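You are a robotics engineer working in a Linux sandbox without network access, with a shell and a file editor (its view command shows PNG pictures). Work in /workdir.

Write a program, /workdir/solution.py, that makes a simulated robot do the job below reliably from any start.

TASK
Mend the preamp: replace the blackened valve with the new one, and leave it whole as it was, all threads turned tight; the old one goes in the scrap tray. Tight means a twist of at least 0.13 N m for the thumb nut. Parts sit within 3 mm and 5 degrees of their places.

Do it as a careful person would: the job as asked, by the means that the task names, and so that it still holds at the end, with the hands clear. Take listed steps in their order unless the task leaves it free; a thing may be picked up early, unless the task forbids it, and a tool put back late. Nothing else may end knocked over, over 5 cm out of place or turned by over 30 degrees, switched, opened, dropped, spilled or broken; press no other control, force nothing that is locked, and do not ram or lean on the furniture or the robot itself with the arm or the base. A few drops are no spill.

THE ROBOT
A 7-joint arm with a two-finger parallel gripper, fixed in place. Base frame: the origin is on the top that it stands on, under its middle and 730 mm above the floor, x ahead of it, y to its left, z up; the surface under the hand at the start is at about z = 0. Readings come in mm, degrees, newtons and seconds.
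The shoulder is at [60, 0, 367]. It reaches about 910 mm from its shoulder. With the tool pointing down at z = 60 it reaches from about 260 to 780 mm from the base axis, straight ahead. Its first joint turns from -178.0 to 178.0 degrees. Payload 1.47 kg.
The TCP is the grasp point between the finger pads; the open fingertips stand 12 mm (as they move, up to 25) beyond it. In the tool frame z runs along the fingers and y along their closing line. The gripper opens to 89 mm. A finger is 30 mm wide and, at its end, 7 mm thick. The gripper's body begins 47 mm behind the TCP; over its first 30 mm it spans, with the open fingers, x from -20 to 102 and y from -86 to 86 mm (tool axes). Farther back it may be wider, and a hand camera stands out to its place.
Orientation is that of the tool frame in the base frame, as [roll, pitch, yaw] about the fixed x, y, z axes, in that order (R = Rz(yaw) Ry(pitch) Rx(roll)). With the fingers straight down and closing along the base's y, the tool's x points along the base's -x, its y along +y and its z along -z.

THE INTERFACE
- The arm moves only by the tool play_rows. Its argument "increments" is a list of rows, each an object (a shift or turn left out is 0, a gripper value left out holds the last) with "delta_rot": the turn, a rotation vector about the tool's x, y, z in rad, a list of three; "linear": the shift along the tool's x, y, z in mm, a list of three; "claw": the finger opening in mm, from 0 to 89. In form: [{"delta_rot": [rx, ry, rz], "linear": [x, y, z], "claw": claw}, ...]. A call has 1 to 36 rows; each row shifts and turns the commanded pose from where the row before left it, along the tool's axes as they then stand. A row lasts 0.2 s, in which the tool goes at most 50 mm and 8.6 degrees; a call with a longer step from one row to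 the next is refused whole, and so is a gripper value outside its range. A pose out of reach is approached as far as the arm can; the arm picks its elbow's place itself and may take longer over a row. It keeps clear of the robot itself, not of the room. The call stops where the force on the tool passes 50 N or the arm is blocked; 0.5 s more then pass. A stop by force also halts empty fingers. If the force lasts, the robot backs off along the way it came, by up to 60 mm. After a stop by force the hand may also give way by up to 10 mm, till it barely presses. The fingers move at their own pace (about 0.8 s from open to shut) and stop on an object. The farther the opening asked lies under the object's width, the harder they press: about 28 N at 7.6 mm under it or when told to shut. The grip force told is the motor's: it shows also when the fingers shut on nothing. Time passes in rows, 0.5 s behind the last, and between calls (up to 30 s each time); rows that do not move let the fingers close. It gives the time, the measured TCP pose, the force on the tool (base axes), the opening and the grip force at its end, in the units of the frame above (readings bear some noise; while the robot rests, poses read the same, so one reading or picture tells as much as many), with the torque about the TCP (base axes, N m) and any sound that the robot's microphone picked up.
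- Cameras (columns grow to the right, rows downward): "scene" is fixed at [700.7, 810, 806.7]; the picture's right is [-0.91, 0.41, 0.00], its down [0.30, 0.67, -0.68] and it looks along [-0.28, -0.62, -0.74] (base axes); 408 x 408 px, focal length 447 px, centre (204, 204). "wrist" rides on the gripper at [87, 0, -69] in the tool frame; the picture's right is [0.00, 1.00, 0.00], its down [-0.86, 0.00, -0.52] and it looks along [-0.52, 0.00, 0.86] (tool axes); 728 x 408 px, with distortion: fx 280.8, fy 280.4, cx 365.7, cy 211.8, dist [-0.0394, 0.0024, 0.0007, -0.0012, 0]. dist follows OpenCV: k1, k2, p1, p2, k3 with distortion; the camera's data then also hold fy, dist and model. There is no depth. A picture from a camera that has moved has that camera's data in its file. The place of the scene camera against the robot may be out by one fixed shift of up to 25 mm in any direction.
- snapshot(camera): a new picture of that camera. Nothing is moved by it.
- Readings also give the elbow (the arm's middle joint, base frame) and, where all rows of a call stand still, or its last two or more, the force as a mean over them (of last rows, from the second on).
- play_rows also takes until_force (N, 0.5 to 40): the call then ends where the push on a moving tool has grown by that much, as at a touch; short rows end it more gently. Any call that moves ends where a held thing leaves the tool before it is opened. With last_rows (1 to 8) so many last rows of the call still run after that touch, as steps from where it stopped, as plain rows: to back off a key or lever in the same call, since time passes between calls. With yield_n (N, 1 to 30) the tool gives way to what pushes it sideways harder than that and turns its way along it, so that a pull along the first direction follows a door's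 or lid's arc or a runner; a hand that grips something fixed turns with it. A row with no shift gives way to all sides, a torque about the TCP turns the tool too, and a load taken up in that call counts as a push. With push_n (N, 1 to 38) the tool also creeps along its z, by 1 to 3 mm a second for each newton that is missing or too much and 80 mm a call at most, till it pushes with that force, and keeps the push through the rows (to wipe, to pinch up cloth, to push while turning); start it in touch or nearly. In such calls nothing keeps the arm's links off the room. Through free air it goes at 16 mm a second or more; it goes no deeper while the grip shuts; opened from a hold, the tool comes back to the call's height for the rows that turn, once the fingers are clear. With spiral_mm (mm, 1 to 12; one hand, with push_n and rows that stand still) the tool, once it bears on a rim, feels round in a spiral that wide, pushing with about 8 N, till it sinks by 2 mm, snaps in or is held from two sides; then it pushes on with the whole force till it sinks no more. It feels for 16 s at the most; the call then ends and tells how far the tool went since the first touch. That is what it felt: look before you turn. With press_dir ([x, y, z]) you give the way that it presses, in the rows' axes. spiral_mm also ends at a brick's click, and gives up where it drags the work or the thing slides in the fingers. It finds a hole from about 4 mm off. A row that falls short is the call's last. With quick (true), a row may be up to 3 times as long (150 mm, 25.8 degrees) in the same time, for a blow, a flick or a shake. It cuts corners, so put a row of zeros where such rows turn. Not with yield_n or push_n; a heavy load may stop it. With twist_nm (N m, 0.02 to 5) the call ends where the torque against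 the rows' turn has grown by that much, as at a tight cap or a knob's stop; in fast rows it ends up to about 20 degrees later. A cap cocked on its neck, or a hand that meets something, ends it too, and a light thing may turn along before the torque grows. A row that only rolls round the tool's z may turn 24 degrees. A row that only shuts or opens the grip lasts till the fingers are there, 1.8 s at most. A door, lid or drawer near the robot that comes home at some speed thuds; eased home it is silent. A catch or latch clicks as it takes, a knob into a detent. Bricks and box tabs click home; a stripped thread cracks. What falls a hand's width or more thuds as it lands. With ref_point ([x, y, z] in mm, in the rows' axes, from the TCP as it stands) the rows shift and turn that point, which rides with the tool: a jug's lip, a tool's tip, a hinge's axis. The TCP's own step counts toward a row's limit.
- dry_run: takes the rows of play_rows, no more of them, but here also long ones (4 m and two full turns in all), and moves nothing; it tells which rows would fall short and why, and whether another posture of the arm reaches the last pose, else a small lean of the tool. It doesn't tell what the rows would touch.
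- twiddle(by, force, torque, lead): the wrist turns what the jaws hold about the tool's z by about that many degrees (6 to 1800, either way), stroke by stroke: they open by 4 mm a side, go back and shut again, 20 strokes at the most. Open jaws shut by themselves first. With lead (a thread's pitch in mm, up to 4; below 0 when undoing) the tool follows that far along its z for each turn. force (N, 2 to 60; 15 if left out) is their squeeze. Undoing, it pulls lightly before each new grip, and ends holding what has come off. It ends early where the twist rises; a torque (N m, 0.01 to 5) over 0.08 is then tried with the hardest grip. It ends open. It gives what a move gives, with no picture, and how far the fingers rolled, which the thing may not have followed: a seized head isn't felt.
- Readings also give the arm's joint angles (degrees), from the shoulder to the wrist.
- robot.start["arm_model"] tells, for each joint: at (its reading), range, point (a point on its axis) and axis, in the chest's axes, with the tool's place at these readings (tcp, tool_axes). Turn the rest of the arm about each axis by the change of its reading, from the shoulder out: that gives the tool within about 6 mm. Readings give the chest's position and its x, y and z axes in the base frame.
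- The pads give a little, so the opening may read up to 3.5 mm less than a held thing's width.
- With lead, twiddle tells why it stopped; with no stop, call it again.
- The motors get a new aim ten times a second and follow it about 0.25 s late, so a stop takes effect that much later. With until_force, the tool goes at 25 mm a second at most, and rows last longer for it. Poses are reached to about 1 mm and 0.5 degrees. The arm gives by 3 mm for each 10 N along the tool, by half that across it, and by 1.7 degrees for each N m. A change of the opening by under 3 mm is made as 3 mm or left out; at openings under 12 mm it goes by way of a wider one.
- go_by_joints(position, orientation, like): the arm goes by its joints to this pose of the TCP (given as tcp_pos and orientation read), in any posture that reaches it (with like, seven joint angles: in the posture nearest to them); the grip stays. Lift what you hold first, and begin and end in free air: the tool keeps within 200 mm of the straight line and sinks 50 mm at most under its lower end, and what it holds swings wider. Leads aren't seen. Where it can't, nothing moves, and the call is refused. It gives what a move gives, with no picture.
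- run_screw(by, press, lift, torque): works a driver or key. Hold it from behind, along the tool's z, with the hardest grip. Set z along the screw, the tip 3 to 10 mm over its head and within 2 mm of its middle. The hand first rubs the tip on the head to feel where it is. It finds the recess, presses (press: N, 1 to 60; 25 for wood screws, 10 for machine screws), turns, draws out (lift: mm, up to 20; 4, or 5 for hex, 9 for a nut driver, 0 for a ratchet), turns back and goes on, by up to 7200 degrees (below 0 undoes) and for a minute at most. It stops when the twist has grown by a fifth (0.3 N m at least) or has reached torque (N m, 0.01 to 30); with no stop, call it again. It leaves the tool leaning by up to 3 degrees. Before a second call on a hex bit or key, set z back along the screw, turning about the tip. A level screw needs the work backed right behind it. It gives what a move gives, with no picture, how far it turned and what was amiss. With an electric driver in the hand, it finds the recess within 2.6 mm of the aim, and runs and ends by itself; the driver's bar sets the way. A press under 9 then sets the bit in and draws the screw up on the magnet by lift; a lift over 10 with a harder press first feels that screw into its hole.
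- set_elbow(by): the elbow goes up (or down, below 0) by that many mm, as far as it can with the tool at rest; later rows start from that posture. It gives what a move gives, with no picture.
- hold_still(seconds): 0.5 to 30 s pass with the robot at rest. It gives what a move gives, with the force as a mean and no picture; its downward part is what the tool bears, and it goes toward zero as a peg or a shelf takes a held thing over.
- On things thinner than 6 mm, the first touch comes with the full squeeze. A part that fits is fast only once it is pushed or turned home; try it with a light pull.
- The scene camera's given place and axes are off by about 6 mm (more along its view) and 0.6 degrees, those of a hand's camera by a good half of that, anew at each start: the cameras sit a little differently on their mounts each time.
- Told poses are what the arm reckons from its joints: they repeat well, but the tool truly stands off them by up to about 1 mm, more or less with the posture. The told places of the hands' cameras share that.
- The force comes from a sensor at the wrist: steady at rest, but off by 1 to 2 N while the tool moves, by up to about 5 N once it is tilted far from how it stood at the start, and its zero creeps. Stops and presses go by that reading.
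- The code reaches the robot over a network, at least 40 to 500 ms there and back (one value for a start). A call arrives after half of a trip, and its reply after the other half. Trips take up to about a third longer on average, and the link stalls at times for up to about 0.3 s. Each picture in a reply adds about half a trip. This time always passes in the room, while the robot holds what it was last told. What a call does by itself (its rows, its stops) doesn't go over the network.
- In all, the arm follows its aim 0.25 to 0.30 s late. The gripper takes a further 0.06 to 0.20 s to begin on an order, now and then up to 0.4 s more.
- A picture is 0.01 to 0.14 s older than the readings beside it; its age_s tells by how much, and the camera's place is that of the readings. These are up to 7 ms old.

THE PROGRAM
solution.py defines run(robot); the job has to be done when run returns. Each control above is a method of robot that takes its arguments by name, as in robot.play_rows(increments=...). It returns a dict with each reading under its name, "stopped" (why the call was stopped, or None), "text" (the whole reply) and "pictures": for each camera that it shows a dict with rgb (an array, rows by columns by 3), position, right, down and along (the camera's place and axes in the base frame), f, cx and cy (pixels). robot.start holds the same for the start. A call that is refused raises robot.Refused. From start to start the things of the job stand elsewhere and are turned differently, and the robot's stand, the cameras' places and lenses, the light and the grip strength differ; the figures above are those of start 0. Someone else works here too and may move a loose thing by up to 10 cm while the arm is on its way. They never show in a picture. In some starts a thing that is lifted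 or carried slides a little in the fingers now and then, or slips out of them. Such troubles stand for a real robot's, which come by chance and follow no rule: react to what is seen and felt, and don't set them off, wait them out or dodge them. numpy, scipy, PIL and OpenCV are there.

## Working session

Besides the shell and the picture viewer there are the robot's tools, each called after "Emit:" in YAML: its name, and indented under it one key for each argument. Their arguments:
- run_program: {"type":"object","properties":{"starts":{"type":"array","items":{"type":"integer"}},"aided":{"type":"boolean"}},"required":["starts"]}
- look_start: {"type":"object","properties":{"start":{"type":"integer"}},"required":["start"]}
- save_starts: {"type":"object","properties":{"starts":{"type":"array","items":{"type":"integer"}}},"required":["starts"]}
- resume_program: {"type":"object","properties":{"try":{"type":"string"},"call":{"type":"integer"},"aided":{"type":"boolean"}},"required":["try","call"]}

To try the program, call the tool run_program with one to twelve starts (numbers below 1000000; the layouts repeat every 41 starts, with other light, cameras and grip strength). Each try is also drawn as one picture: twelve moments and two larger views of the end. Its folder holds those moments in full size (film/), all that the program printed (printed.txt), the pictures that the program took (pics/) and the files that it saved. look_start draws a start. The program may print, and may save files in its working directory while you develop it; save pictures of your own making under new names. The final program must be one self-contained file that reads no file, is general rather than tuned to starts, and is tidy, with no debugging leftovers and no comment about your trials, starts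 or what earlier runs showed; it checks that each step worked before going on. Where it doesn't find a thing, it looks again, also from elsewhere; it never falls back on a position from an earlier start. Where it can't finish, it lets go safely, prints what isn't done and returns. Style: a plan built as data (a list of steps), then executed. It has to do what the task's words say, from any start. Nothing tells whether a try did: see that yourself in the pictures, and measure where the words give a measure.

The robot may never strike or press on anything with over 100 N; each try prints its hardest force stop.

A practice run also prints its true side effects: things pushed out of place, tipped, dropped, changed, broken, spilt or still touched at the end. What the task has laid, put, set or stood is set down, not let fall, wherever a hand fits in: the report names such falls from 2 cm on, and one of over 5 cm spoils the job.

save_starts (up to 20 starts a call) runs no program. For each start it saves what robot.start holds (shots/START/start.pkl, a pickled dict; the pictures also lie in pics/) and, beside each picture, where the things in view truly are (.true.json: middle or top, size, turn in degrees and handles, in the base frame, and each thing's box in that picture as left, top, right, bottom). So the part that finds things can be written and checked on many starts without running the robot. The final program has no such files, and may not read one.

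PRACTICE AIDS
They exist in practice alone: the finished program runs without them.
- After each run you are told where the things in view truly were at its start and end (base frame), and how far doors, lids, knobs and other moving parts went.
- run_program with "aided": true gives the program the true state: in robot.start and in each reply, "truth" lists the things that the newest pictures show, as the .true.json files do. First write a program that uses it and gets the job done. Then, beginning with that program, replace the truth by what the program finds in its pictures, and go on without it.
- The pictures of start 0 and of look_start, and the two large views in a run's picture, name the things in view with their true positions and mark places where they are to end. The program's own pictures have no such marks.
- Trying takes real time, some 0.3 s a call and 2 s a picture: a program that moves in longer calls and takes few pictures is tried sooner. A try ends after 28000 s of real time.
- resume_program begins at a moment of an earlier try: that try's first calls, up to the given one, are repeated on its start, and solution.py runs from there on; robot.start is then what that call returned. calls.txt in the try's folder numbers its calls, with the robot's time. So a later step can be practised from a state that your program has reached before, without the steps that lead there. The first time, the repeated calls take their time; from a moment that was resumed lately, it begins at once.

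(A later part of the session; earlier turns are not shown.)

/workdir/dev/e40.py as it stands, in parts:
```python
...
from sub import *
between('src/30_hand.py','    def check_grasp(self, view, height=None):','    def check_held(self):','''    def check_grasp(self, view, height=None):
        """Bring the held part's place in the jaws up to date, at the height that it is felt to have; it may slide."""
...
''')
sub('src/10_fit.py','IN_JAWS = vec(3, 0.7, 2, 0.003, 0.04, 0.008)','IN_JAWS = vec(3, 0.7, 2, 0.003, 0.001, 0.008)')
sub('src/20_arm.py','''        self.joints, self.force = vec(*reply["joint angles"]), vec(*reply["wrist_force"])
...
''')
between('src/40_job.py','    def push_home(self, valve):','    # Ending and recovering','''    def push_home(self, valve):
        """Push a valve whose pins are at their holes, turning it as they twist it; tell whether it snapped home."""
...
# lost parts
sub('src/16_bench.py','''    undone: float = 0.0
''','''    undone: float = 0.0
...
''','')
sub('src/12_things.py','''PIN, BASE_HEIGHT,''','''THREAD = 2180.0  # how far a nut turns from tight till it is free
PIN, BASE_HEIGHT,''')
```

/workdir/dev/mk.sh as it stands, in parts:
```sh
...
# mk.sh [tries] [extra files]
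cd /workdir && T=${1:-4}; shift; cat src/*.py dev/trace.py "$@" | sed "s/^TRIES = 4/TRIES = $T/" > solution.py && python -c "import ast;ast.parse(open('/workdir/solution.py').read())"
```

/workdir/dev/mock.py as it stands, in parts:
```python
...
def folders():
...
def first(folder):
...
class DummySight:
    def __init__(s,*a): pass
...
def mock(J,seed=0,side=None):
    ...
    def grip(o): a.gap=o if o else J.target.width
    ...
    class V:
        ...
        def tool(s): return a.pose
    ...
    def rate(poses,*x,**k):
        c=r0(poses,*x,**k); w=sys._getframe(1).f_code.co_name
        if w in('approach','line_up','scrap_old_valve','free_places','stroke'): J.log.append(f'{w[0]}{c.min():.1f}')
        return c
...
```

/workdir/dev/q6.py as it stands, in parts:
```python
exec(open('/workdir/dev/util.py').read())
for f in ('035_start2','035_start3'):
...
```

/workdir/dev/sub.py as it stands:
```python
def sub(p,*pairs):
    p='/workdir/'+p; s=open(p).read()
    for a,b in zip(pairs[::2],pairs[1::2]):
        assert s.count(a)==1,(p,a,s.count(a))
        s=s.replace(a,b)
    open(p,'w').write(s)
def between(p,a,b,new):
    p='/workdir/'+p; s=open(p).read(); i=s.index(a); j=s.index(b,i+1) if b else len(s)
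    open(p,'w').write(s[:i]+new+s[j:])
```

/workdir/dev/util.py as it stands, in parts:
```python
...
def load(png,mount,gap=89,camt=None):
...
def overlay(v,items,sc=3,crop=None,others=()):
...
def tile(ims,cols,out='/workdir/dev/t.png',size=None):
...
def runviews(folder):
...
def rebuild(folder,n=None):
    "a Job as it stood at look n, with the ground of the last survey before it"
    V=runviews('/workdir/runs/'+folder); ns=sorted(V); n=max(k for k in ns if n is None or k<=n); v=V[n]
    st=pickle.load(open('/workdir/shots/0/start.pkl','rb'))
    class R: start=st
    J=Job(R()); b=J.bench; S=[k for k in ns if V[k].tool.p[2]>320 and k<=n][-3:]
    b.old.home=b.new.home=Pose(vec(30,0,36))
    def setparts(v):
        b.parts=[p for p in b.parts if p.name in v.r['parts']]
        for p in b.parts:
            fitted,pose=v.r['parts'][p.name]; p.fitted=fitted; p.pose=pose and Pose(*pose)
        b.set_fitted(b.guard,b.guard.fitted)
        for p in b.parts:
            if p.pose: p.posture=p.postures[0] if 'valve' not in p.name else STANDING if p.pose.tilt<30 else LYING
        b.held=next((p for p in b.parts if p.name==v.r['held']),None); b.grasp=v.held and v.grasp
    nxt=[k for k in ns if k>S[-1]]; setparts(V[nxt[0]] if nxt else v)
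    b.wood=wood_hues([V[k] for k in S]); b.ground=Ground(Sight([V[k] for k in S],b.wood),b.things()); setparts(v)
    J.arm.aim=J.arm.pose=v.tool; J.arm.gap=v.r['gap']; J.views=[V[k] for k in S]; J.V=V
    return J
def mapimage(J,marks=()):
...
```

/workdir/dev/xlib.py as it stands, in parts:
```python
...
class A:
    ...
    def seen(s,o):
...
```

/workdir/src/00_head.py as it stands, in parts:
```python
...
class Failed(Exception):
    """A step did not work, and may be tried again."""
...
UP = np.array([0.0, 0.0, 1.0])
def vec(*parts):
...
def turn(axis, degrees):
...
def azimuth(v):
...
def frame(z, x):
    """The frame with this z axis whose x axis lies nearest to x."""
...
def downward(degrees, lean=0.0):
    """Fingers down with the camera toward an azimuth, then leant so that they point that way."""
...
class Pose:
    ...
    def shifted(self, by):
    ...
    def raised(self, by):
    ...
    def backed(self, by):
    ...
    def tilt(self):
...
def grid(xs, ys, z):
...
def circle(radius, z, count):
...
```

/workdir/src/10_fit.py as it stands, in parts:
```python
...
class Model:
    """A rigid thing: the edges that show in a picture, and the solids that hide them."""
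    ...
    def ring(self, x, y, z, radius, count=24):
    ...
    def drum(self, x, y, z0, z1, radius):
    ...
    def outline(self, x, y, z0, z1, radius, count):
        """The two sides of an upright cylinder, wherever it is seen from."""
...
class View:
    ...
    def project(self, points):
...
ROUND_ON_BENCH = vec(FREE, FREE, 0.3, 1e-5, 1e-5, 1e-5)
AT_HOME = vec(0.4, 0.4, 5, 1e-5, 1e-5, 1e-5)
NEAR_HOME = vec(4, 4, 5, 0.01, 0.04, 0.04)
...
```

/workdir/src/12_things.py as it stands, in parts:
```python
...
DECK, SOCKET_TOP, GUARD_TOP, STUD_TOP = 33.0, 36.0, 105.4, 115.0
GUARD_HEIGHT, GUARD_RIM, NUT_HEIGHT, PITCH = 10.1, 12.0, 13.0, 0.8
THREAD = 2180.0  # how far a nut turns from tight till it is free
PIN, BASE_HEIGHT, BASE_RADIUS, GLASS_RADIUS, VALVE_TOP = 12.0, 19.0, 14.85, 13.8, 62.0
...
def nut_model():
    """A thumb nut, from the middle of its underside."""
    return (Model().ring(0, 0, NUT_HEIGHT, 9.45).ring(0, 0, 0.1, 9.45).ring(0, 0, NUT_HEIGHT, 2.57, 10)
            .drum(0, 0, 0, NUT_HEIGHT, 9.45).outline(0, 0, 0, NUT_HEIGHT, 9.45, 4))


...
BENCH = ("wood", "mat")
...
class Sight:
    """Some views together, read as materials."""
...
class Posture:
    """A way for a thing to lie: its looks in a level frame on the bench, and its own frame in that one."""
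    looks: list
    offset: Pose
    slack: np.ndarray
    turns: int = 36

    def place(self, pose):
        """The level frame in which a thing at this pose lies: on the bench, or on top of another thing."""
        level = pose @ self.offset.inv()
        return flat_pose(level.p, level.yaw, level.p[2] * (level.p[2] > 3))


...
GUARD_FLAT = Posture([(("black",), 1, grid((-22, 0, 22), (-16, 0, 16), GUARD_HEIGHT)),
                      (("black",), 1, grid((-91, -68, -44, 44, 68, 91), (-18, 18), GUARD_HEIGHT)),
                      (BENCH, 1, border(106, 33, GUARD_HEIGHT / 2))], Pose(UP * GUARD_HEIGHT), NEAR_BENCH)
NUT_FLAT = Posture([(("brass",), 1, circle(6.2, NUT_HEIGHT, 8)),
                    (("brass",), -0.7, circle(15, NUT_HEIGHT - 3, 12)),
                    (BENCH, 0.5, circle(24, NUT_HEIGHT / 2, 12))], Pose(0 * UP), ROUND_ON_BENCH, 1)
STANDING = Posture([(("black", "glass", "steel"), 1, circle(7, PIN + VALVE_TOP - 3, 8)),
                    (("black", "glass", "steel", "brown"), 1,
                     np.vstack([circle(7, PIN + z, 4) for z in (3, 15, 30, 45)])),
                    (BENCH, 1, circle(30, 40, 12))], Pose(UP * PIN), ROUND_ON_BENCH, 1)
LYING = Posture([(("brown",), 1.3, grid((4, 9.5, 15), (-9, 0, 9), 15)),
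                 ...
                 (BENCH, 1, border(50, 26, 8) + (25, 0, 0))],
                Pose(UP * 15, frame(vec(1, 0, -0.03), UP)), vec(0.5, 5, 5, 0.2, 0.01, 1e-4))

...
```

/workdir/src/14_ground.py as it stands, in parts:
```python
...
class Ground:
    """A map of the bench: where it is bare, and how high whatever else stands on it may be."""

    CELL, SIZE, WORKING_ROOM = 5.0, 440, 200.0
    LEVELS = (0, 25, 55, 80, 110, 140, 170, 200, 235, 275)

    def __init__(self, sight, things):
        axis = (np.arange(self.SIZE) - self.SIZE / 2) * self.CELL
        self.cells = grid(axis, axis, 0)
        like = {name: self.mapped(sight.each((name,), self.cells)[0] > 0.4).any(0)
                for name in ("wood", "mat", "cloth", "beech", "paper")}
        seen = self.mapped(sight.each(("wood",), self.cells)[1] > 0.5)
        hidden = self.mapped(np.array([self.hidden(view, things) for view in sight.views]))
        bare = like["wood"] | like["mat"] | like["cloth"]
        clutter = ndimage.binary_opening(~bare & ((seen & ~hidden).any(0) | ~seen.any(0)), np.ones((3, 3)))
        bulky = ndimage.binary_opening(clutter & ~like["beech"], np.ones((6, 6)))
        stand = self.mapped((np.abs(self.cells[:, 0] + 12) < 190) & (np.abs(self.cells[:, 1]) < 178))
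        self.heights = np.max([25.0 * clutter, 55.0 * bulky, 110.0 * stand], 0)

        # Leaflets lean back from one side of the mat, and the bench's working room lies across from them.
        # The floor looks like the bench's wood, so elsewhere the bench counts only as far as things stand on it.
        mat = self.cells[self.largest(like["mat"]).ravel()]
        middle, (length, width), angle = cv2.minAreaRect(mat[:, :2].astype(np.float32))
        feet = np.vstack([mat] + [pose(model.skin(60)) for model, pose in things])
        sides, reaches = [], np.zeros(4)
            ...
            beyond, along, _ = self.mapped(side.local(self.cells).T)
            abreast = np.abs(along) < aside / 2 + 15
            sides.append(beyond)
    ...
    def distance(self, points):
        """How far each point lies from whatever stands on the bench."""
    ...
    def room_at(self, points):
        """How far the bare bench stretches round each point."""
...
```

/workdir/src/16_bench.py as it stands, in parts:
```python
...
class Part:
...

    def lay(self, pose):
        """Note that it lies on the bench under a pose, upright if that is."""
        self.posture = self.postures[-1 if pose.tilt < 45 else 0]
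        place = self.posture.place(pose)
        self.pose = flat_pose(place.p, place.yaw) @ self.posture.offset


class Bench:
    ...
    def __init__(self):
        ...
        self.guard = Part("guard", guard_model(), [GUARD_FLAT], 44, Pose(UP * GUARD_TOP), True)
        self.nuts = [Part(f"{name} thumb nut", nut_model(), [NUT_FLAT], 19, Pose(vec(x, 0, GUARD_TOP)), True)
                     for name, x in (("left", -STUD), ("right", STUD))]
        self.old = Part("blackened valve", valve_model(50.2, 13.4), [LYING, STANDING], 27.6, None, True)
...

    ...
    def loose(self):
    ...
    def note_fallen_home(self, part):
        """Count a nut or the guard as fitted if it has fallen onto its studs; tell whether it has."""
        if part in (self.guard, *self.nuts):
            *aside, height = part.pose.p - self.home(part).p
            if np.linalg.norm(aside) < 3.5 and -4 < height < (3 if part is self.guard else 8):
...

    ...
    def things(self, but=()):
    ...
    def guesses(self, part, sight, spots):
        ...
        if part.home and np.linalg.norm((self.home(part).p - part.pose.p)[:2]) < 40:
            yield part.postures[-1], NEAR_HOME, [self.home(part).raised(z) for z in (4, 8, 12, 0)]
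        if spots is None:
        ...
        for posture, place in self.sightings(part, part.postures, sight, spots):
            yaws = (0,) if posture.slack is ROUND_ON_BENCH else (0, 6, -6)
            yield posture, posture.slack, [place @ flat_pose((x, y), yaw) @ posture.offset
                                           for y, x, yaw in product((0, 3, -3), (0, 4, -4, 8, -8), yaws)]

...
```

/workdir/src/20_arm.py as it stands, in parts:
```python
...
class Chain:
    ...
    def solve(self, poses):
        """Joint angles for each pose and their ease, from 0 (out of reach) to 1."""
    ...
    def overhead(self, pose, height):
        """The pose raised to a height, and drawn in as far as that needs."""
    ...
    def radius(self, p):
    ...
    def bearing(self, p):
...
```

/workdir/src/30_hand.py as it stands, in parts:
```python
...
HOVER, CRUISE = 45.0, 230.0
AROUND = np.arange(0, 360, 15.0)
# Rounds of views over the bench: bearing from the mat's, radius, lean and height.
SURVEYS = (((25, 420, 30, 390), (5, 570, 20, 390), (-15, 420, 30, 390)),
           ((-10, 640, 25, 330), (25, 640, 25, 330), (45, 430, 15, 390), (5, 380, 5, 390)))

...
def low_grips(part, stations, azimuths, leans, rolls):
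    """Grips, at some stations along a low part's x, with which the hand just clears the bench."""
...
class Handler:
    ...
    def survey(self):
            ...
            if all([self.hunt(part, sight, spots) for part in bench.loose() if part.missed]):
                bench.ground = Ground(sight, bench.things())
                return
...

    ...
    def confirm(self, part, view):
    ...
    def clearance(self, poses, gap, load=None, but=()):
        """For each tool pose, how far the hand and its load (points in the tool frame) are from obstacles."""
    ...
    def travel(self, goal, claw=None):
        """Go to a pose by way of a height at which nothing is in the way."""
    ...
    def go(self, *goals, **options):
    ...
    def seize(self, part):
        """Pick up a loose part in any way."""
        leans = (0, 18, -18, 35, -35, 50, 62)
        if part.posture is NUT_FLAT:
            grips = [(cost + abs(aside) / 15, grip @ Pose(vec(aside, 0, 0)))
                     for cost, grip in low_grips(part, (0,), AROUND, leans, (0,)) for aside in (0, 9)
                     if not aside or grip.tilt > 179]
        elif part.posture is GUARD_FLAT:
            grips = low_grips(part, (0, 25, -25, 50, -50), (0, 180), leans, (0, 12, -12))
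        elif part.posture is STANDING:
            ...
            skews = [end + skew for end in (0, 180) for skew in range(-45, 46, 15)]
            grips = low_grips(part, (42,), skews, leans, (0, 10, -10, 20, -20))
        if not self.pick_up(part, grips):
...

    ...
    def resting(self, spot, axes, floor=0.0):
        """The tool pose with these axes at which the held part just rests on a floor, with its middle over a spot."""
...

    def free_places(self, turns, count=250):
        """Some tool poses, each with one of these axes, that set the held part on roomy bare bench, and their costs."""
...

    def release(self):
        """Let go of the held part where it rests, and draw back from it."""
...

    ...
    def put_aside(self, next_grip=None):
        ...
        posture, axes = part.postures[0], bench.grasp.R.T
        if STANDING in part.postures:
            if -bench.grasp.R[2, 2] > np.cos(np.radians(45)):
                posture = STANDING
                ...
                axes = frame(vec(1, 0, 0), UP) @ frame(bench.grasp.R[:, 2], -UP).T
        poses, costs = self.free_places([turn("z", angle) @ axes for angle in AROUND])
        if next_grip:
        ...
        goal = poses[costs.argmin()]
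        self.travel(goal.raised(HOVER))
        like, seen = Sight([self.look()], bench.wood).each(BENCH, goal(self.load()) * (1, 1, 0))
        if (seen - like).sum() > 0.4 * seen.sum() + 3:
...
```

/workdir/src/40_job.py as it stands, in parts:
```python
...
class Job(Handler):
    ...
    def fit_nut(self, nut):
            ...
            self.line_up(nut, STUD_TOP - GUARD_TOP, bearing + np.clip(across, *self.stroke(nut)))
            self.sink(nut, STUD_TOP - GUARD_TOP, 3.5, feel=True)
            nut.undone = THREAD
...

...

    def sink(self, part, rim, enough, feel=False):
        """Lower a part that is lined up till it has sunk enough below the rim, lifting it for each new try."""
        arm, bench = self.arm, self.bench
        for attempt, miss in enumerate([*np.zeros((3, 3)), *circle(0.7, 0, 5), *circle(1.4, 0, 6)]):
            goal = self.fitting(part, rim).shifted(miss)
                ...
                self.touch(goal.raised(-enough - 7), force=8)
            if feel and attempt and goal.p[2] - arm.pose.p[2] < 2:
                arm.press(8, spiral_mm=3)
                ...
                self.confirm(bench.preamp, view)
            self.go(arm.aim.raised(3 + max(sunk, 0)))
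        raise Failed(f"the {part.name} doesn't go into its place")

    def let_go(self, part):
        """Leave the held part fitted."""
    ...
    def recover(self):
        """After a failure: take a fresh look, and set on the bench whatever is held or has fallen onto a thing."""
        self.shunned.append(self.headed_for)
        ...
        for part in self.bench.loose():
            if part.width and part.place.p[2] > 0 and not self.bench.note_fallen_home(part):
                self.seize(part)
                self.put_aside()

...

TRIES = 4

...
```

```bash
cd /workdir/dev && cat > q13.py <<'E'
from mock import *
F=folders(); ims=[]
for l in (25,30,21,28):
    J=first(F[l]); ims+=mapimage(J)
tile(ims,4)
J=first(F[30]); b=J.bench; p=b.new; print(p.place.p,p.place.yaw,J.chain.bearing(p.pose.p),J.chain.radius(p.pose.p))
skews = [end + skew for end in (0, 180) for skew in range(-45, 46, 15)]
G=low_grips(p,(42,),skews,(0,18,-18,35,-35,50,62),(0,10,-10,20,-20)); P=[p.place@g for _,g in G]
e=J.chain.solve(P)[1]; k=np.flatnonzero(e>0.02); P=[P[i] for i in k]; e=e[k]
cl=J.clearance(P,p.opening,but=[p]); H=[q.backed(45) for q in P]; ch=J.clearance(H,p.opening,but=[p]); O=[J.chain.overhead(q,CRUISE) for q in H]
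for i in np.argsort(-e)[:12]: print(round(180-P[i].tilt),round(azimuth(P[i].R[:,0])),cl[i].round(1),ch[i].round(1),e[i].round(2),J.chain.solve([H[i],O[i]])[1],P[i].p.round(1))
E
python q13.py
```

```text
[832.57 185.75  -0.  ] 18.0 13.517420962171865 794.5837679708562
64 -30 0.0 0.0 0.69 [1.   0.94] [862.3 194.   36.1]
64 81 0.0 0.0 0.65 [0.6 1. ] [862.4 193.8  36.1]
64 36 0.0 8.2 0.61 [1. 1.] [861.9 202.4  36.1]
40 -25 0.0 0.0 0.59 [0.4  0.91] [867.8 194.2  38.5]
40 155 0.0 0.0 0.59 [0.4  0.91] [867.8 194.2  38.5]
62 36 0.0 1.3 0.57 [1.   0.84] [861.9 197.5  31.4]
62 -30 0.0 11.0 0.57 [1. 1.] [861.9 198.8  31.4]
64 -60 0.0 8.2 0.56 [0.86 1.  ] [861.3 199.7  36.1]
62 15 0.0 0.0 0.55 [1. 1.] [864.9 191.3  31.4]
64 -45 0.0 10.7 0.55 [0.18 0.91] [861.4 196.8  36.1]
53 -49 0.0 17.0 0.54 [0.92 1.  ] [863.5 197.9  37.3]
53 70 0.0 0.0 0.52 [0.78 0.84] [863.8 196.3  37.3]
```

View /workdir/dev/t.png

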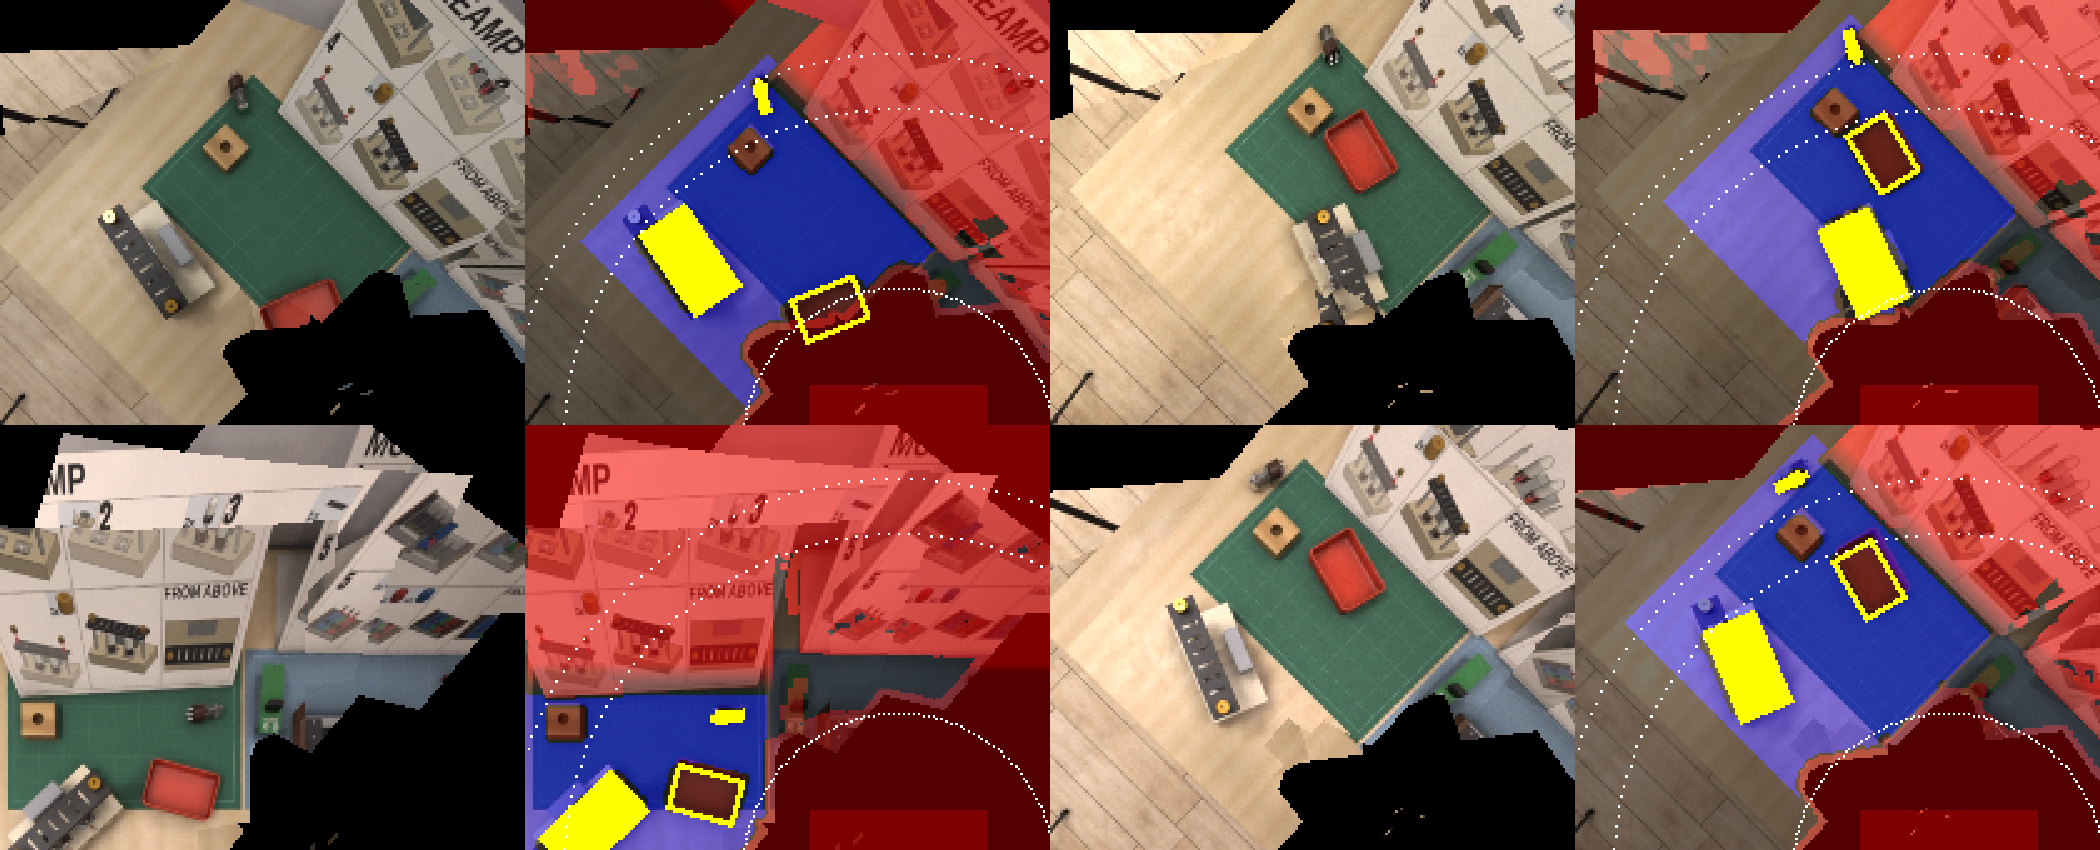

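```bash
cd /workdir && cat > dev/e41.py <<'E'
import sys; sys.path.insert(0,'dev')
from sub import *
sub('src/14_ground.py','abreast = np.abs(along) < aside / 2 + 15','abreast = np.abs(along) < aside / 2 - 30',
'    def __init__(self, sight, things):','    def __init__(self, sight, things, before=None):',
'''        bare = like["wood"] | like["mat"] | like["cloth"]
        clutter = ndimage.binary_opening(~bare & ((seen & ~hidden).any(0) | ~seen.any(0)), np.ones((3, 3)))
''','''        shown = (seen & ~hidden).any(0)
        clutter = ~(like["wood"] | like["mat"] | like["cloth"]) & (shown | ~seen.any(0))
        if before:
            like = {name: np.where(shown, like[name], before.like[name]) for name in like}
            clutter = np.where(shown, clutter, before.clutter)
        self.like, self.clutter = like, clutter
        clutter = ndimage.binary_opening(clutter, np.ones((3, 3)))
''','''    """A map of the bench: where it is bare, and how high whatever else stands on it may be."""
''','''    """A map of the bench: where it is bare, and how high whatever else stands on it may be.

    What the views don't show is taken from the map before, or else counts as cluttered.
    """
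''')
sub('src/30_hand.py','Ground(sight, bench.things())','Ground(sight, bench.things(), bench.ground)',
'''SURVEYS = (((25, 420, 30, 390), (5, 570, 20, 390), (-15, 420, 30, 390)),
           ((-10, 640, 25, 330), (25, 640, 25, 330), (45, 430, 15, 390), (5, 380, 5, 390)))''',
'''SURVEYS = (((25, 420, 30, 390), (5, 570, 20, 390), (-15, 420, 30, 390), (5, 380, 5, 390)),
           ((-10, 640, 25, 330), (25, 640, 25, 330), (45, 430, 15, 390), (-35, 430, 15, 390)))''')
between('src/30_hand.py','    def free_places(self','    def release(self):','''    def free_places(self, turns):
        """Costs and tool poses, each with one of these axes, that set the held part on bare bench, the best first."""
        bench, opening = self.bench, self.bench.held.opening
        span = np.arange(-900, 900, 18)
        spots = grid(span, span, 0)
        spots = spots[(bench.ground.room_at(spots) > 20) & (np.abs(self.chain.radius(spots) - 490) < 180)]
        fingers = grid((-15, 15), (-opening / 2 - 8, opening / 2 + 8), 20)
        ways = np.linspace(self.arm.aim.p * (1, 1, 0), spots, 24)
        over_things = np.maximum(bench.distance(ways + UP * 5) < 12, 0.12).mean(0)
        carrying, places = over_things * np.linalg.norm(ways[-1] - ways[0], axis=1) / 120, []
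        for axes in turns:
            over = self.resting(0 * UP, axes)
            feet = spots[:, None] + over(np.vstack([self.load()[::3], fingers])) * (1, 1, 0) + UP * 5
            room = np.minimum(bench.ground.room_at(feet), bench.distance(feet)).min(1)
            costs = 4 * np.maximum(1 - room / 40, 0) ** 2 + carrying
            if bench.new in bench.loose():
                costs += np.maximum(1 - np.linalg.norm(feet - bench.new.pose.p, axis=2).min(1) / 130, 0)
            places += [(cost, over.shifted(spot)) for cost, spot in zip(costs[room > 6], spots[room > 6])]
        return sorted(places, key=lambda entry: entry[0])

    def best_place(self, turns, posture, next_grip):
        """The free place that is easiest to set the held part on, and to take it from by a next grip."""
        part, places, best = self.bench.held, self.free_places(turns), (np.inf, None)
        for first in range(0, len(places), 200):
            costs, poses = zip(*places[first:first + 200])
            if costs[0] + 0.4 > best[0]:
                break
            costs = costs + self.rate(poses, part.opening, self.load(), way=UP * HOVER)
            if next_grip:
                costs += self.rate([posture.place(pose @ self.bench.grasp) @ next_grip for pose in poses], part.opening)
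            best = min(best, (costs.min(), poses[costs.argmin()]), key=lambda entry: entry[0])
        if np.isinf(best[0]):
            raise Failed(f"there is no room to set the {part.name} down")
        return best[1]

''')
between('src/30_hand.py','        poses, costs = self.free_places([turn','        self.travel(goal.raised(HOVER))\n        like','''        goal = self.best_place([turn("z", angle) @ axes for angle in AROUND], posture, next_grip)
''')
sub('dev/mock.py',"if w in('approach','line_up','scrap_old_valve','free_places','stroke')","if w in('approach','line_up','scrap_old_valve','stroke')")
sub('dev/util.py',"S=[k for k in ns if V[k].tool.p[2]>320 and k<=n][-3:]","S=[k for k in ns if V[k].tool.p[2]>320 and k<=n]; S=[k for k in S if k>S[-1]-12]")
E
python dev/e41.py; cd dev; python q13.py; python mock.py 22 29 30 18 21 28
```

```text
[832.57 185.75  -0.  ] 18.0 13.517420962171865 794.5837679708562
64 -30 0.0 0.0 0.69 [1.   0.94] [862.3 194.   36.1]
64 81 0.0 0.0 0.65 [0.6 1. ] [862.4 193.8  36.1]
64 36 0.0 8.2 0.61 [1. 1.] [861.9 202.4  36.1]
40 -25 0.0 5.0 0.59 [0.4  0.91] [867.8 194.2  38.5]
40 155 0.0 5.0 0.59 [0.4  0.91] [867.8 194.2  38.5]
62 36 0.0 1.3 0.57 [1.   0.84] [861.9 197.5  31.4]
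62 -30 0.0 15.0 0.57 [1. 1.] [861.9 198.8  31.4]
64 -60 0.0 8.2 0.56 [0.86 1.  ] [861.3 199.7  36.1]
62 15 0.0 0.0 0.55 [1. 1.] [864.9 191.3  31.4]
64 -45 0.0 10.7 0.55 [0.18 0.91] [861.4 196.8  36.1]
53 -49 0.0 21.0 0.54 [0.92 1.  ] [863.5 197.9  37.3]
53 70 0.0 0.0 0.52 [0.78 0.84] [863.8 196.3  37.3]
22||||||||ainf|||| 11s
29||||||||ainf|||| 10s
30||||||||ainf a1.5|||| 9s
18||||||||ainf a1.9|||| 10s
21||||||||ainf|||| 12s
28||||||||ainf|||| 10s
```

```bash
cd /workdir && grep -n 'seen preamp\|DROP\|FAILED\|^==' runs/040_start19/trace.txt | sed -n '/screw on the left/,$p' | cut -c1-110 | awk '{k=$2$3$5; if(k!=p)print; p=k}' | head -50
```

```text
420:== screw on the left thumb nut 23
441:   seen preamp True [372.9  219.77  -0.68] -111.18 err [-0.3 -0.7] true z 58.0 yaw -112.0 tilt 0
454:   DROP ('left thumb nut', 1)
469:   seen preamp True [370.89 220.07  -0.59] -109.64 err [-0.2  0. ] true z 58.0 yaw -110.0 tilt 0
480:   seen preamp True [368.23 220.68  -0.66] -107.87 err [0.4 0.2] true z 58.0 yaw -108.0 tilt 0
494:   seen preamp True [365.64 220.57  -0.46] -106.25 err [-0.1 -0.5] true z 58.0 yaw -107.0 tilt 0
510:   seen preamp True [357.04 200.58  -0.39] -104.32 err [ -5.5 -20.9] true z 58.0 yaw -105.0 tilt 0
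521:   seen preamp True [357.52 203.85  -0.44] -101.18 err [ 0.2 -0.6] true z 58.0 yaw -102.0 tilt 0
532:   seen preamp True [354.92 203.62  -0.55] -99.45 err [-0.3 -0.3] true z 58.0 yaw -100.0 tilt 0
544:   seen preamp True [352.95 203.41  -0.44] -98.23 err [-0.2 -0.2] true z 58.0 yaw -99.0 tilt 0
553:   seen preamp True [352.1  203.42  -0.49] -97.46 err [-0.1  0.1] true z 58.0 yaw -98.0 tilt 0
565:   seen preamp True [349.59 203.51  -0.4 ] -95.72 err [ 0.5 -0.3] true z 58.0 yaw -96.0 tilt 0
579:   seen preamp True [348.37 204.45   0.21] -95.32 err [ 2.3 -0.2] true z 58.0 yaw -94.0 tilt 0
591:   seen preamp True [345.28 204.05  -0.47] -93.40 err [ 0.2 -0. ] true z 58.0 yaw -94.0 tilt 0
603:   seen preamp True [341.97 203.03  -0.44] -90.92 err [-0.  -0.3] true z 58.0 yaw -92.0 tilt 0
617:   seen preamp True [338.11 202.08  -0.39] -88.77 err [ 0.1 -0.5] true z 58.0 yaw -89.0 tilt 0
619:   FAILED the left thumb nut doesn't go into its place
632:   seen preamp True [335.12 205.11   0.11] -88.30 err [ 0.1 -0.4] true z 58.0 yaw -88.0 tilt 0
647:   seen preamp True [335.34 205.86   0.01] -88.38 err [0.3 0.4] true z 58.0 yaw -88.0 tilt 0
697:   seen preamp True [335.67 205.54  -0.09] -88.09 err [ 0.7 -0.9] true z 58.0 yaw -88.0 tilt 0
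700:== screw on the right thumb nut 35
720:   seen preamp True [334.81 206.23   0.04] -88.26 err [-0.2 -0.2] true z 58.0 yaw -88.0 tilt 0
727:   DROP ('right thumb nut', 1)
742:   FAILED the right thumb nut slipped out of the jaws
753:   seen preamp True [335.   205.36  -0.02] -88.17 err [-0.  -1.1] true z 58.0 yaw -88.0 tilt 0
787:   FAILED the right thumb nut isn't where it was
798:   seen preamp True [335.   205.19   0.2 ] -88.22 err [-0.  -1.3] true z 58.0 yaw -88.0 tilt 0
826:   FAILED the right thumb nut isn't where it was
837:   seen preamp True [335.15 205.12  -0.05] -88.19 err [ 0.1 -1.3] true z 58.0 yaw -88.0 tilt 0
895:   FAILED the jaws missed the right thumb nut
```

```bash
cd /workdir && sed -n '445,482p' runs/040_start19/trace.txt | grep -v 'look$\|search' | sed -e 's/stopped in row \([0-9]*\): the force on the tool changed.*/touch@\1/' -e 's/, /,/g' -e 's/  */ /g' -e 's/<fit_nut//' -e 's/az.*F /F /'| cut -c1-150; cd dev; cat > q14.py <<'E'
from util import *
ims=[]
for f,k in (('040_start19','right thumb nut'),('040_start24','left thumb nut'),('040_start22','left thumb nut')):
    V=runviews('/workdir/runs/'+f); vs=[v for v in V.values() if v.held is None and v.parts[k] and v.tool.p[2]<200 and np.linalg.norm((v.tool.p-v.parts[k].p)[:2])<70][-2:]
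    for v in vs:
        u=v.project(v.parts[k]((0,0,6))[None])[0].astype(int); print(f,v.r['n'],v.parts[k].p,u)
        ims.append(overlay(v,[],sc=5,crop=(u[0]-40,u[1]-40,u[0]+40,u[1]+40)))
tile(ims,6)
E
python q14.py
```

```text
 fit 58 match 0.91 moved [ 0.51 -0.19 -0. ] [ 0. 0.01 -0. ]
 grasp [-0.5 0.09 28.02] [179.91 -0. 90. ] vs home [ 1.4 -0.06 9.6 ]
#355 627.50 line_up [402.9,294.2,144.3] F [0.2,0.1,-0.2] Mz 0.01 gap 20.10 
#356 628.40 settle<sink [403.4,297.3,144.4] F [0.2,-0.1,0.0] Mz 0.01 gap 20.10 
#357 630.00 touch<touch<sink {'until_force': 4} [403.2,297.0,141.6] F [0.0,-0.5,0.0] Mz 0.01 gap 20.10 STOP touch@4
 fit 58 match 0.89 moved [ 0.06 -0.04 -0. ] [ 0. 0.01 -0. ]
 grasp [-0.42 0.1 27.91] [179.91 -0.01 90. ] vs home [-0.1 0.08 9.6 ]
#360 632.50 sink [403.2,296.7,144.5] F [0.2,-0.1,0.0] Mz 0.01 gap 20.10 
 DROP ('left thumb nut',1)
#361 633.60 grip<_check<sink [403.2,296.7,144.5] F [0.1,-0.2,0.0] Mz 0.01 gap 34.00 
#362 635.00 grip<_check<sink [403.0,296.2,144.4] F [-0.2,-1.8,0.2] Mz 0.00 gap 20.10 
#363 635.90 settle<sink [403.0,296.2,144.4] F [-0.5,-2.2,0.2] Mz 0.01 gap 20.10 
#364 636.90 settle<sink [403.0,296.3,144.4] F [-1.7,-4.2,1.5] Mz 0.02 gap 20.10 
#365 637.80 settle<sink [403.0,296.3,144.4] F [-1.5,-4.1,1.2] Mz 0.01 gap 20.10 
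#366 639.00 touch<touch<sink {'until_force': 4} [403.0,296.3,144.4] F [0.1,-3.4,0.3] Mz 0.00 gap 20.10 STOP touch@3
#367 652.10 press<sink {'push_n': 8,'spiral_mm': 3} [398.6,296.9,143.3] F [0.5,-1.3,0.2] Mz 0.01 gap 19.70 STOP stopped in row 5: it sank and bears ag
 fit 58 match 0.19 moved [0.49 0.59 0.02] [-0. -0. 0.]
 best(4) 58 match 0.60 moved [-0.13 -0.04 -0. ] [ 0. -0.02 0. ]
 grasp [ 3.46 0.24 29.62] [179.91 0. 90. ] vs home [ 0.91 -0.14 9.62]
 best(1) 398 match 0.67 moved [-1.33 0.42 -0.28] [-0. -0.33 1.04]
 best(37) 398 match 0.88 moved [-2.33 3.49 -0.59] [-0.05 -0.4 1.36]
 seen preamp True [370.89 220.07 -0.59] -109.64 err [-0.2 0. ] true z 58.0 yaw -110.0 tilt 0
#370 655.30 sink [398.6,296.9,143.3] F [3.1,1.9,-6.5] Mz 0.02 gap 19.70 
#371 656.20 settle<sink [397.8,297.9,143.6] F [5.3,-0.3,-6.4] Mz -0.01 gap 19.70 
#372 657.20 settle<sink [394.5,298.6,143.6] F [4.0,1.8,-10.2] Mz 0.04 gap 19.70 
#373 658.10 settle<sink [393.7,298.9,143.4] F [2.6,0.2,-11.5] Mz 0.02 gap 19.70 
#374 659.40 touch<touch<sink {'until_force': 4} [393.7,299.0,143.4] F [-2.6,-5.9,0.1] Mz 0.01 gap 19.70 STOP touch@3
#375 666.40 press<sink {'push_n': 8,'spiral_mm': 3} [393.7,298.4,142.8] F [0.3,-1.6,0.1] Mz 0.01 gap 19.00 STOP stopped in row 5: it sank and bears ag
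 best(1) 398 match 0.60 moved [-1.2 0.79 -0.11] [ 0.07 -0.28 0.94]
 best(37) 398 match 0.87 moved [-1.47 2.8 -0.66] [-0.06 -0.4 1.13]
 seen preamp True [368.23 220.68 -0.66] -107.87 err [0.4 0.2] true z 58.0 yaw -108.0 tilt 0
#378 669.40 sink [393.2,298.4,142.9] F [2.0,2.0,-7.5] Mz 0.02 gap 19.00 
#379 670.40 settle<sink [392.2,298.9,143.2] F [4.7,-0.1,-6.0] Mz 0.02 gap 19.00 
040_start19 620 [345.29 131.47 105.59] [360 219]
040_start19 652 [347.13 118.64 105.43] [361 218]
040_start24 373 [477.   491.64  -0.01] [367 215]
040_start24 390 [476.77 491.52  -0.01] [367 216]
040_start22 473 [449.98 465.15   0.  ] [365 220]
040_start22 514 [390.15 224.76   0.  ] [364 219]
```

View /workdir/dev/t.png

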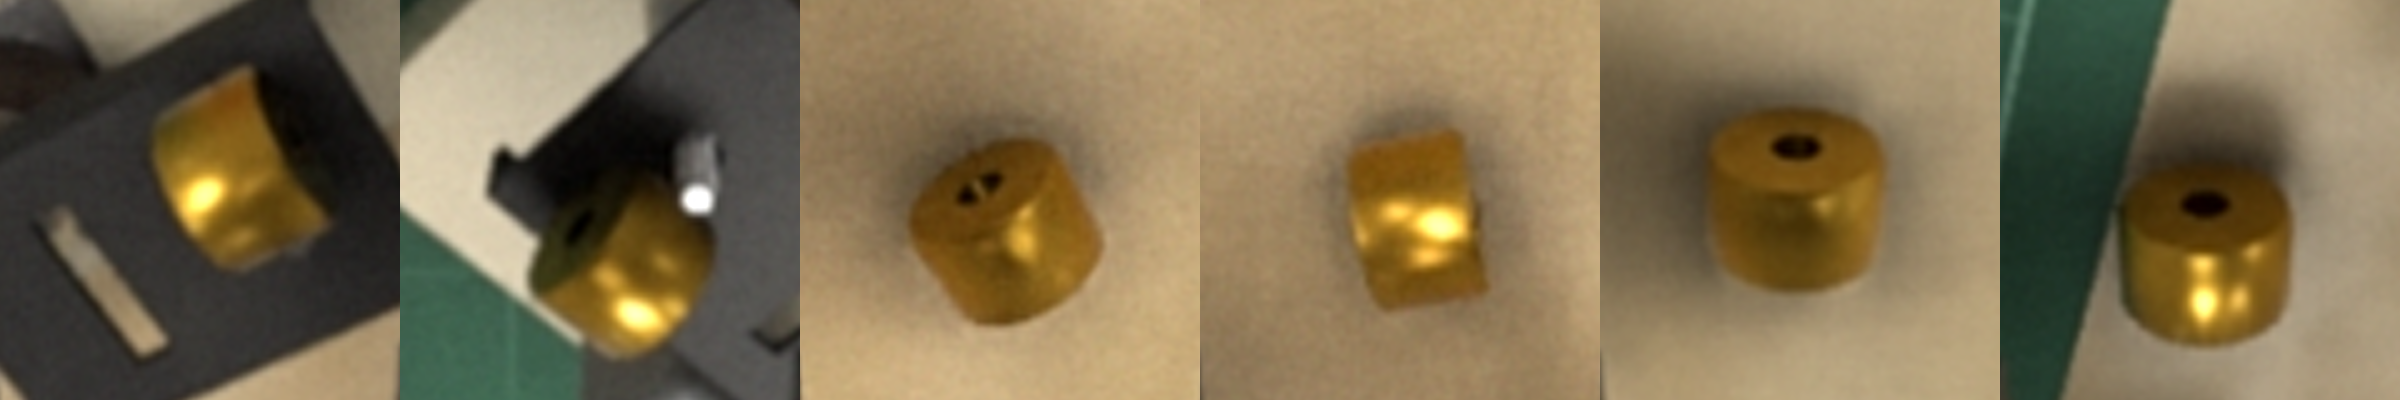

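```bash
cd /workdir && cat > dev/e42.py <<'E'
import sys; sys.path.insert(0,'dev')
from sub import *
sub('src/12_things.py','''    turns: int = 36

    def place''','''    turns: int = 36  # at how many turns its looks are tried
    yaws: tuple = (0, 6, -6)  # by how much it may be turned from what they tell

    def place''',
'''(BENCH, 0.5, circle(24, NUT_HEIGHT / 2, 12))], Pose(0 * UP), ROUND_ON_BENCH, 1)
''','''(BENCH, 0.5, circle(24, NUT_HEIGHT / 2, 12))], Pose(0 * UP), ROUND_ON_BENCH, 1, (0,))
NUT_ON_EDGE = Posture(NUT_FLAT.looks, Pose(vec(-NUT_HEIGHT / 2, 0, NUT_RADIUS), frame(vec(1, 0, 0), UP)),
                      ROLLED_OVER, 1, range(0, 180, 30))
''','Pose(UP * PIN), ROUND_ON_BENCH, 1)','Pose(UP * PIN), ROUND_ON_BENCH, 1, (0,))',
'vec(0.5, 5, 5, 0.2, 0.01, 1e-4))','ROLLED_OVER)',
'GUARD_HEIGHT, GUARD_RIM, NUT_HEIGHT, PITCH = 10.1, 12.0, 13.0, 0.8','GUARD_HEIGHT, GUARD_RIM, NUT_HEIGHT, NUT_RADIUS, PITCH = 10.1, 12.0, 13.0, 9.45, 0.8',
'''    return (Model().ring(0, 0, NUT_HEIGHT, 9.45).ring(0, 0, 0.1, 9.45).ring(0, 0, NUT_HEIGHT, 2.57, 10)
            .drum(0, 0, 0, NUT_HEIGHT, 9.45).outline(0, 0, 0, NUT_HEIGHT, 9.45, 4))''',
'''    return (Model().ring(0, 0, NUT_HEIGHT, NUT_RADIUS).ring(0, 0, 0.1, NUT_RADIUS).ring(0, 0, NUT_HEIGHT, 2.57, 10)
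            .drum(0, 0, 0, NUT_HEIGHT, NUT_RADIUS).outline(0, 0, 0, NUT_HEIGHT, NUT_RADIUS, 4))''')
sub('src/10_fit.py','AT_HOME = vec(','ROLLED_OVER = vec(0.5, 5, 5, 0.2, 0.01, 1e-4)\nAT_HOME = vec(')
sub('src/16_bench.py','''    def lay(self, pose):
        """Note that it lies on the bench under a pose, upright if that is."""
        self.posture = self.postures[-1 if pose.tilt < 45 else 0]
''','''    def posture_at(self, tilt):
        """The posture into which it settles from a tilt."""
        return min(self.postures, key=lambda posture: abs(posture.offset.tilt - min(tilt, 180 - tilt)))

    def lay(self, pose):
        """Note that it lies on the bench under a pose."""
        self.posture = self.posture_at(pose.tilt)
''','yield part.postures[-1], NEAR_HOME','yield part.posture_at(0), NEAR_HOME',
'''            yaws = (0,) if posture.slack is ROUND_ON_BENCH else (0, 6, -6)
''','','product((0, 3, -3), (0, 4, -4, 8, -8), yaws)','product((0, 3, -3), (0, 4, -4, 8, -8), posture.yaws)',
'''[NUT_FLAT], 19, Pose(vec(x, 0, GUARD_TOP)), True)
                     for name, x''','''[NUT_FLAT, NUT_ON_EDGE], 19,
                          Pose(vec(x, 0, GUARD_TOP)), True) for name, x''',
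'''        if part in (self.guard, *self.nuts):
            *aside''','''        if part.posture in (GUARD_FLAT, NUT_FLAT):
            *aside''')
sub('src/30_hand.py','''        leans = (0, 18, -18, 35, -35, 50, 62)
''','''        leans = (0, 18, -18, 35, -35, 50, 62)
        skews = [end + skew for end in (0, 180) for skew in range(-45, 46, 15)]
''','''        elif part.posture is GUARD_FLAT:
''','''        elif part.posture is NUT_ON_EDGE:
            grips = low_grips(part, (0,), skews[1:6] + skews[8:13], (62, 56, 50), (0,))
        elif part.posture is GUARD_FLAT:
''','''            skews = [end + skew for end in (0, 180) for skew in range(-45, 46, 15)]
            grips = low_grips(part, (42,)''','''            grips = low_grips(part, (42,)''',
'''        if STANDING in part.postures:
''','''        if part.posture is NUT_ON_EDGE:
            axes = downward(0)  # Gripped at a slant, it then leans so little that it settles on its face.
        elif STANDING in part.postures:
''')
sub('src/40_job.py','''            if part.width and part.place.p[2] > 0 and not self.bench.note_fallen_home(part):
''','''            astray = part.posture is NUT_ON_EDGE or part.width and part.place.p[2] > 0
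            if astray and not self.bench.note_fallen_home(part):
''','''set on the bench whatever is held or has fallen onto a thing."""''','''set on the bench whatever is held or has fallen badly."""''',
'''    def sink(self, part, rim, enough, feel=False):
        """Lower a part that is lined up till it has sunk enough below the rim, lifting it for each new try."""
        arm, bench = self.arm, self.bench
''','''    def sink(self, part, rim, enough):
        """Lower a part that is lined up till it has sunk enough below the rim, lifting it for each new try."""
        arm, bench = self.arm, self.bench
        threaded, idle = part in bench.nuts, arm.force[2]
''','if feel and attempt and','if threaded and attempt and','3.5, feel=True)','3.5)',
'''            self.go(arm.aim.raised(3 + max(sunk, 0)))
        raise''','''            self.go(arm.aim.raised(3 + max(sunk, 0)))
            if threaded and arm.force[2] < idle - 4.5:  # It has caught its thread after all.
                return self.go(arm.aim.raised(-3))
        raise''','TRIES = 4','TRIES = 5')
sub('dev/mk.sh','T=${1:-4}','T=${1:-5}','^TRIES = 4','^TRIES = 5')
E
python dev/e42.py; cd dev; cat > q14.py <<'E'
from util import *
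import time
for f,k in (('040_start19',1),('040_start24',0),('040_start22',0)):
    J=rebuild(f); b=J.bench; p=b.nuts[k]; V=J.V
    ns=[n for n,v in V.items() if v.held is None and v.parts[p.name] and v.tool.p[2]<200 and np.linalg.norm((v.tool.p-v.parts[p.name].p)[:2])<70][-4:]
    for n in ns:
        J=rebuild(f,n); b=J.bench; p=b.nuts[k]; v=V[n]; old=p.pose
        tr=min([t for t in v.r['truth'] if t['name']=='thumb nut'],key=lambda t:np.linalg.norm(np.array(t['centre'])[:2]-old.p[:2]))
        for vs in ([v],J.views):
            p.pose,p.posture=old,NUT_FLAT; t=time.time()
            r=b.confirm(p,Sight(vs,b.wood)); print(f,n,len(vs),r,'edge' if p.posture is NUT_ON_EDGE else 'flat',p.place.p.round(1),round(p.place.yaw),tr['centre'],tr['yaw'],tr['tilt'],round(time.time()-t,1))
E
python q14.py
```

```text
040_start19 598 1 True edge [349.7 124.2 105.7] 96 [349.0, 124.0, 115.0] 3.0 90 0.7
040_start19 598 3 True flat [352.8 120.6 105.4] -88 [349.0, 124.0, 115.0] 3.0 90 0.1
040_start19 615 1 True edge [349.5 124.1 105.4] 88 [349.0, 124.0, 115.0] 3.0 90 0.6
040_start19 615 3 True flat [352.2 119.7 105.4] -88 [349.0, 124.0, 115.0] 3.0 90 0.1
040_start19 620 1 True edge [348.5 123.4 105.8] 94 [349.0, 124.0, 115.0] 3.0 90 0.6
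040_start19 620 3 False flat [345.3 131.5 105.6] -88 [349.0, 124.0, 115.0] 3.0 90 0.1
040_start19 652 1 True edge [349.4 124.2 105.3] 95 [349.0, 124.0, 115.0] 3.0 90 0.9
040_start19 652 3 True flat [352.6 119.9 105.4] -88 [349.0, 124.0, 115.0] 3.0 90 0.1
040_start24 339 1 True edge [478.6 490.7  -0. ] -3 [478.0, 493.0, 10.0] 87.0 90 0.2
040_start24 339 3 True edge [476.4 491.2  -0. ] -2 [478.0, 493.0, 10.0] 87.0 90 0.5
040_start24 356 1 True edge [478.4 490.7  -0. ] -3 [478.0, 493.0, 10.0] 87.0 90 0.5
040_start24 356 3 True edge [476.4 490.9  -0. ] -3 [478.0, 493.0, 10.0] 87.0 90 0.4
040_start24 373 1 True edge [478.5 490.7  -0. ] -2 [478.0, 493.0, 10.0] 87.0 90 0.2
040_start24 373 3 True edge [476.6 490.9  -0. ] -2 [478.0, 493.0, 10.0] 87.0 90 0.7
040_start24 390 1 True edge [478.5 490.8  -0. ] -4 [478.0, 493.0, 10.0] 87.0 90 0.4
040_start24 390 3 True edge [476.5 491.3  -0. ] -2 [478.0, 493.0, 10.0] 87.0 90 0.5
040_start22 423 1 True flat [449.2 465.8  -0. ] 150 [449.0, 466.0, 7.0] 74.0 0 0.0
040_start22 423 3 True flat [448.2 466.4   0. ] 150 [449.0, 466.0, 7.0] 74.0 0 0.0
040_start22 453 1 True edge [534.1 395.9 104.2] 93 [534.0, 397.0, 115.0] 4.0 90 0.4
040_start22 453 3 True edge [533.3 397.5 104.3] 92 [534.0, 397.0, 115.0] 4.0 90 8.9
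040_start22 473 1 True edge [447.4 466.4  -0. ] 134 [447.0, 467.0, 10.0] 44.0 90 0.2
040_start22 473 3 True edge [533.1 398.  104.5] 93 [447.0, 467.0, 10.0] 44.0 90 7.1
040_start22 514 1 True edge [392.2 228.1  -0. ] 58 [392.0, 228.0, 10.0] 150.0 90 0.3
040_start22 514 3 True edge [265.1 187.8   0. ] -29 [392.0, 228.0, 10.0] 150.0 90 2.8
```

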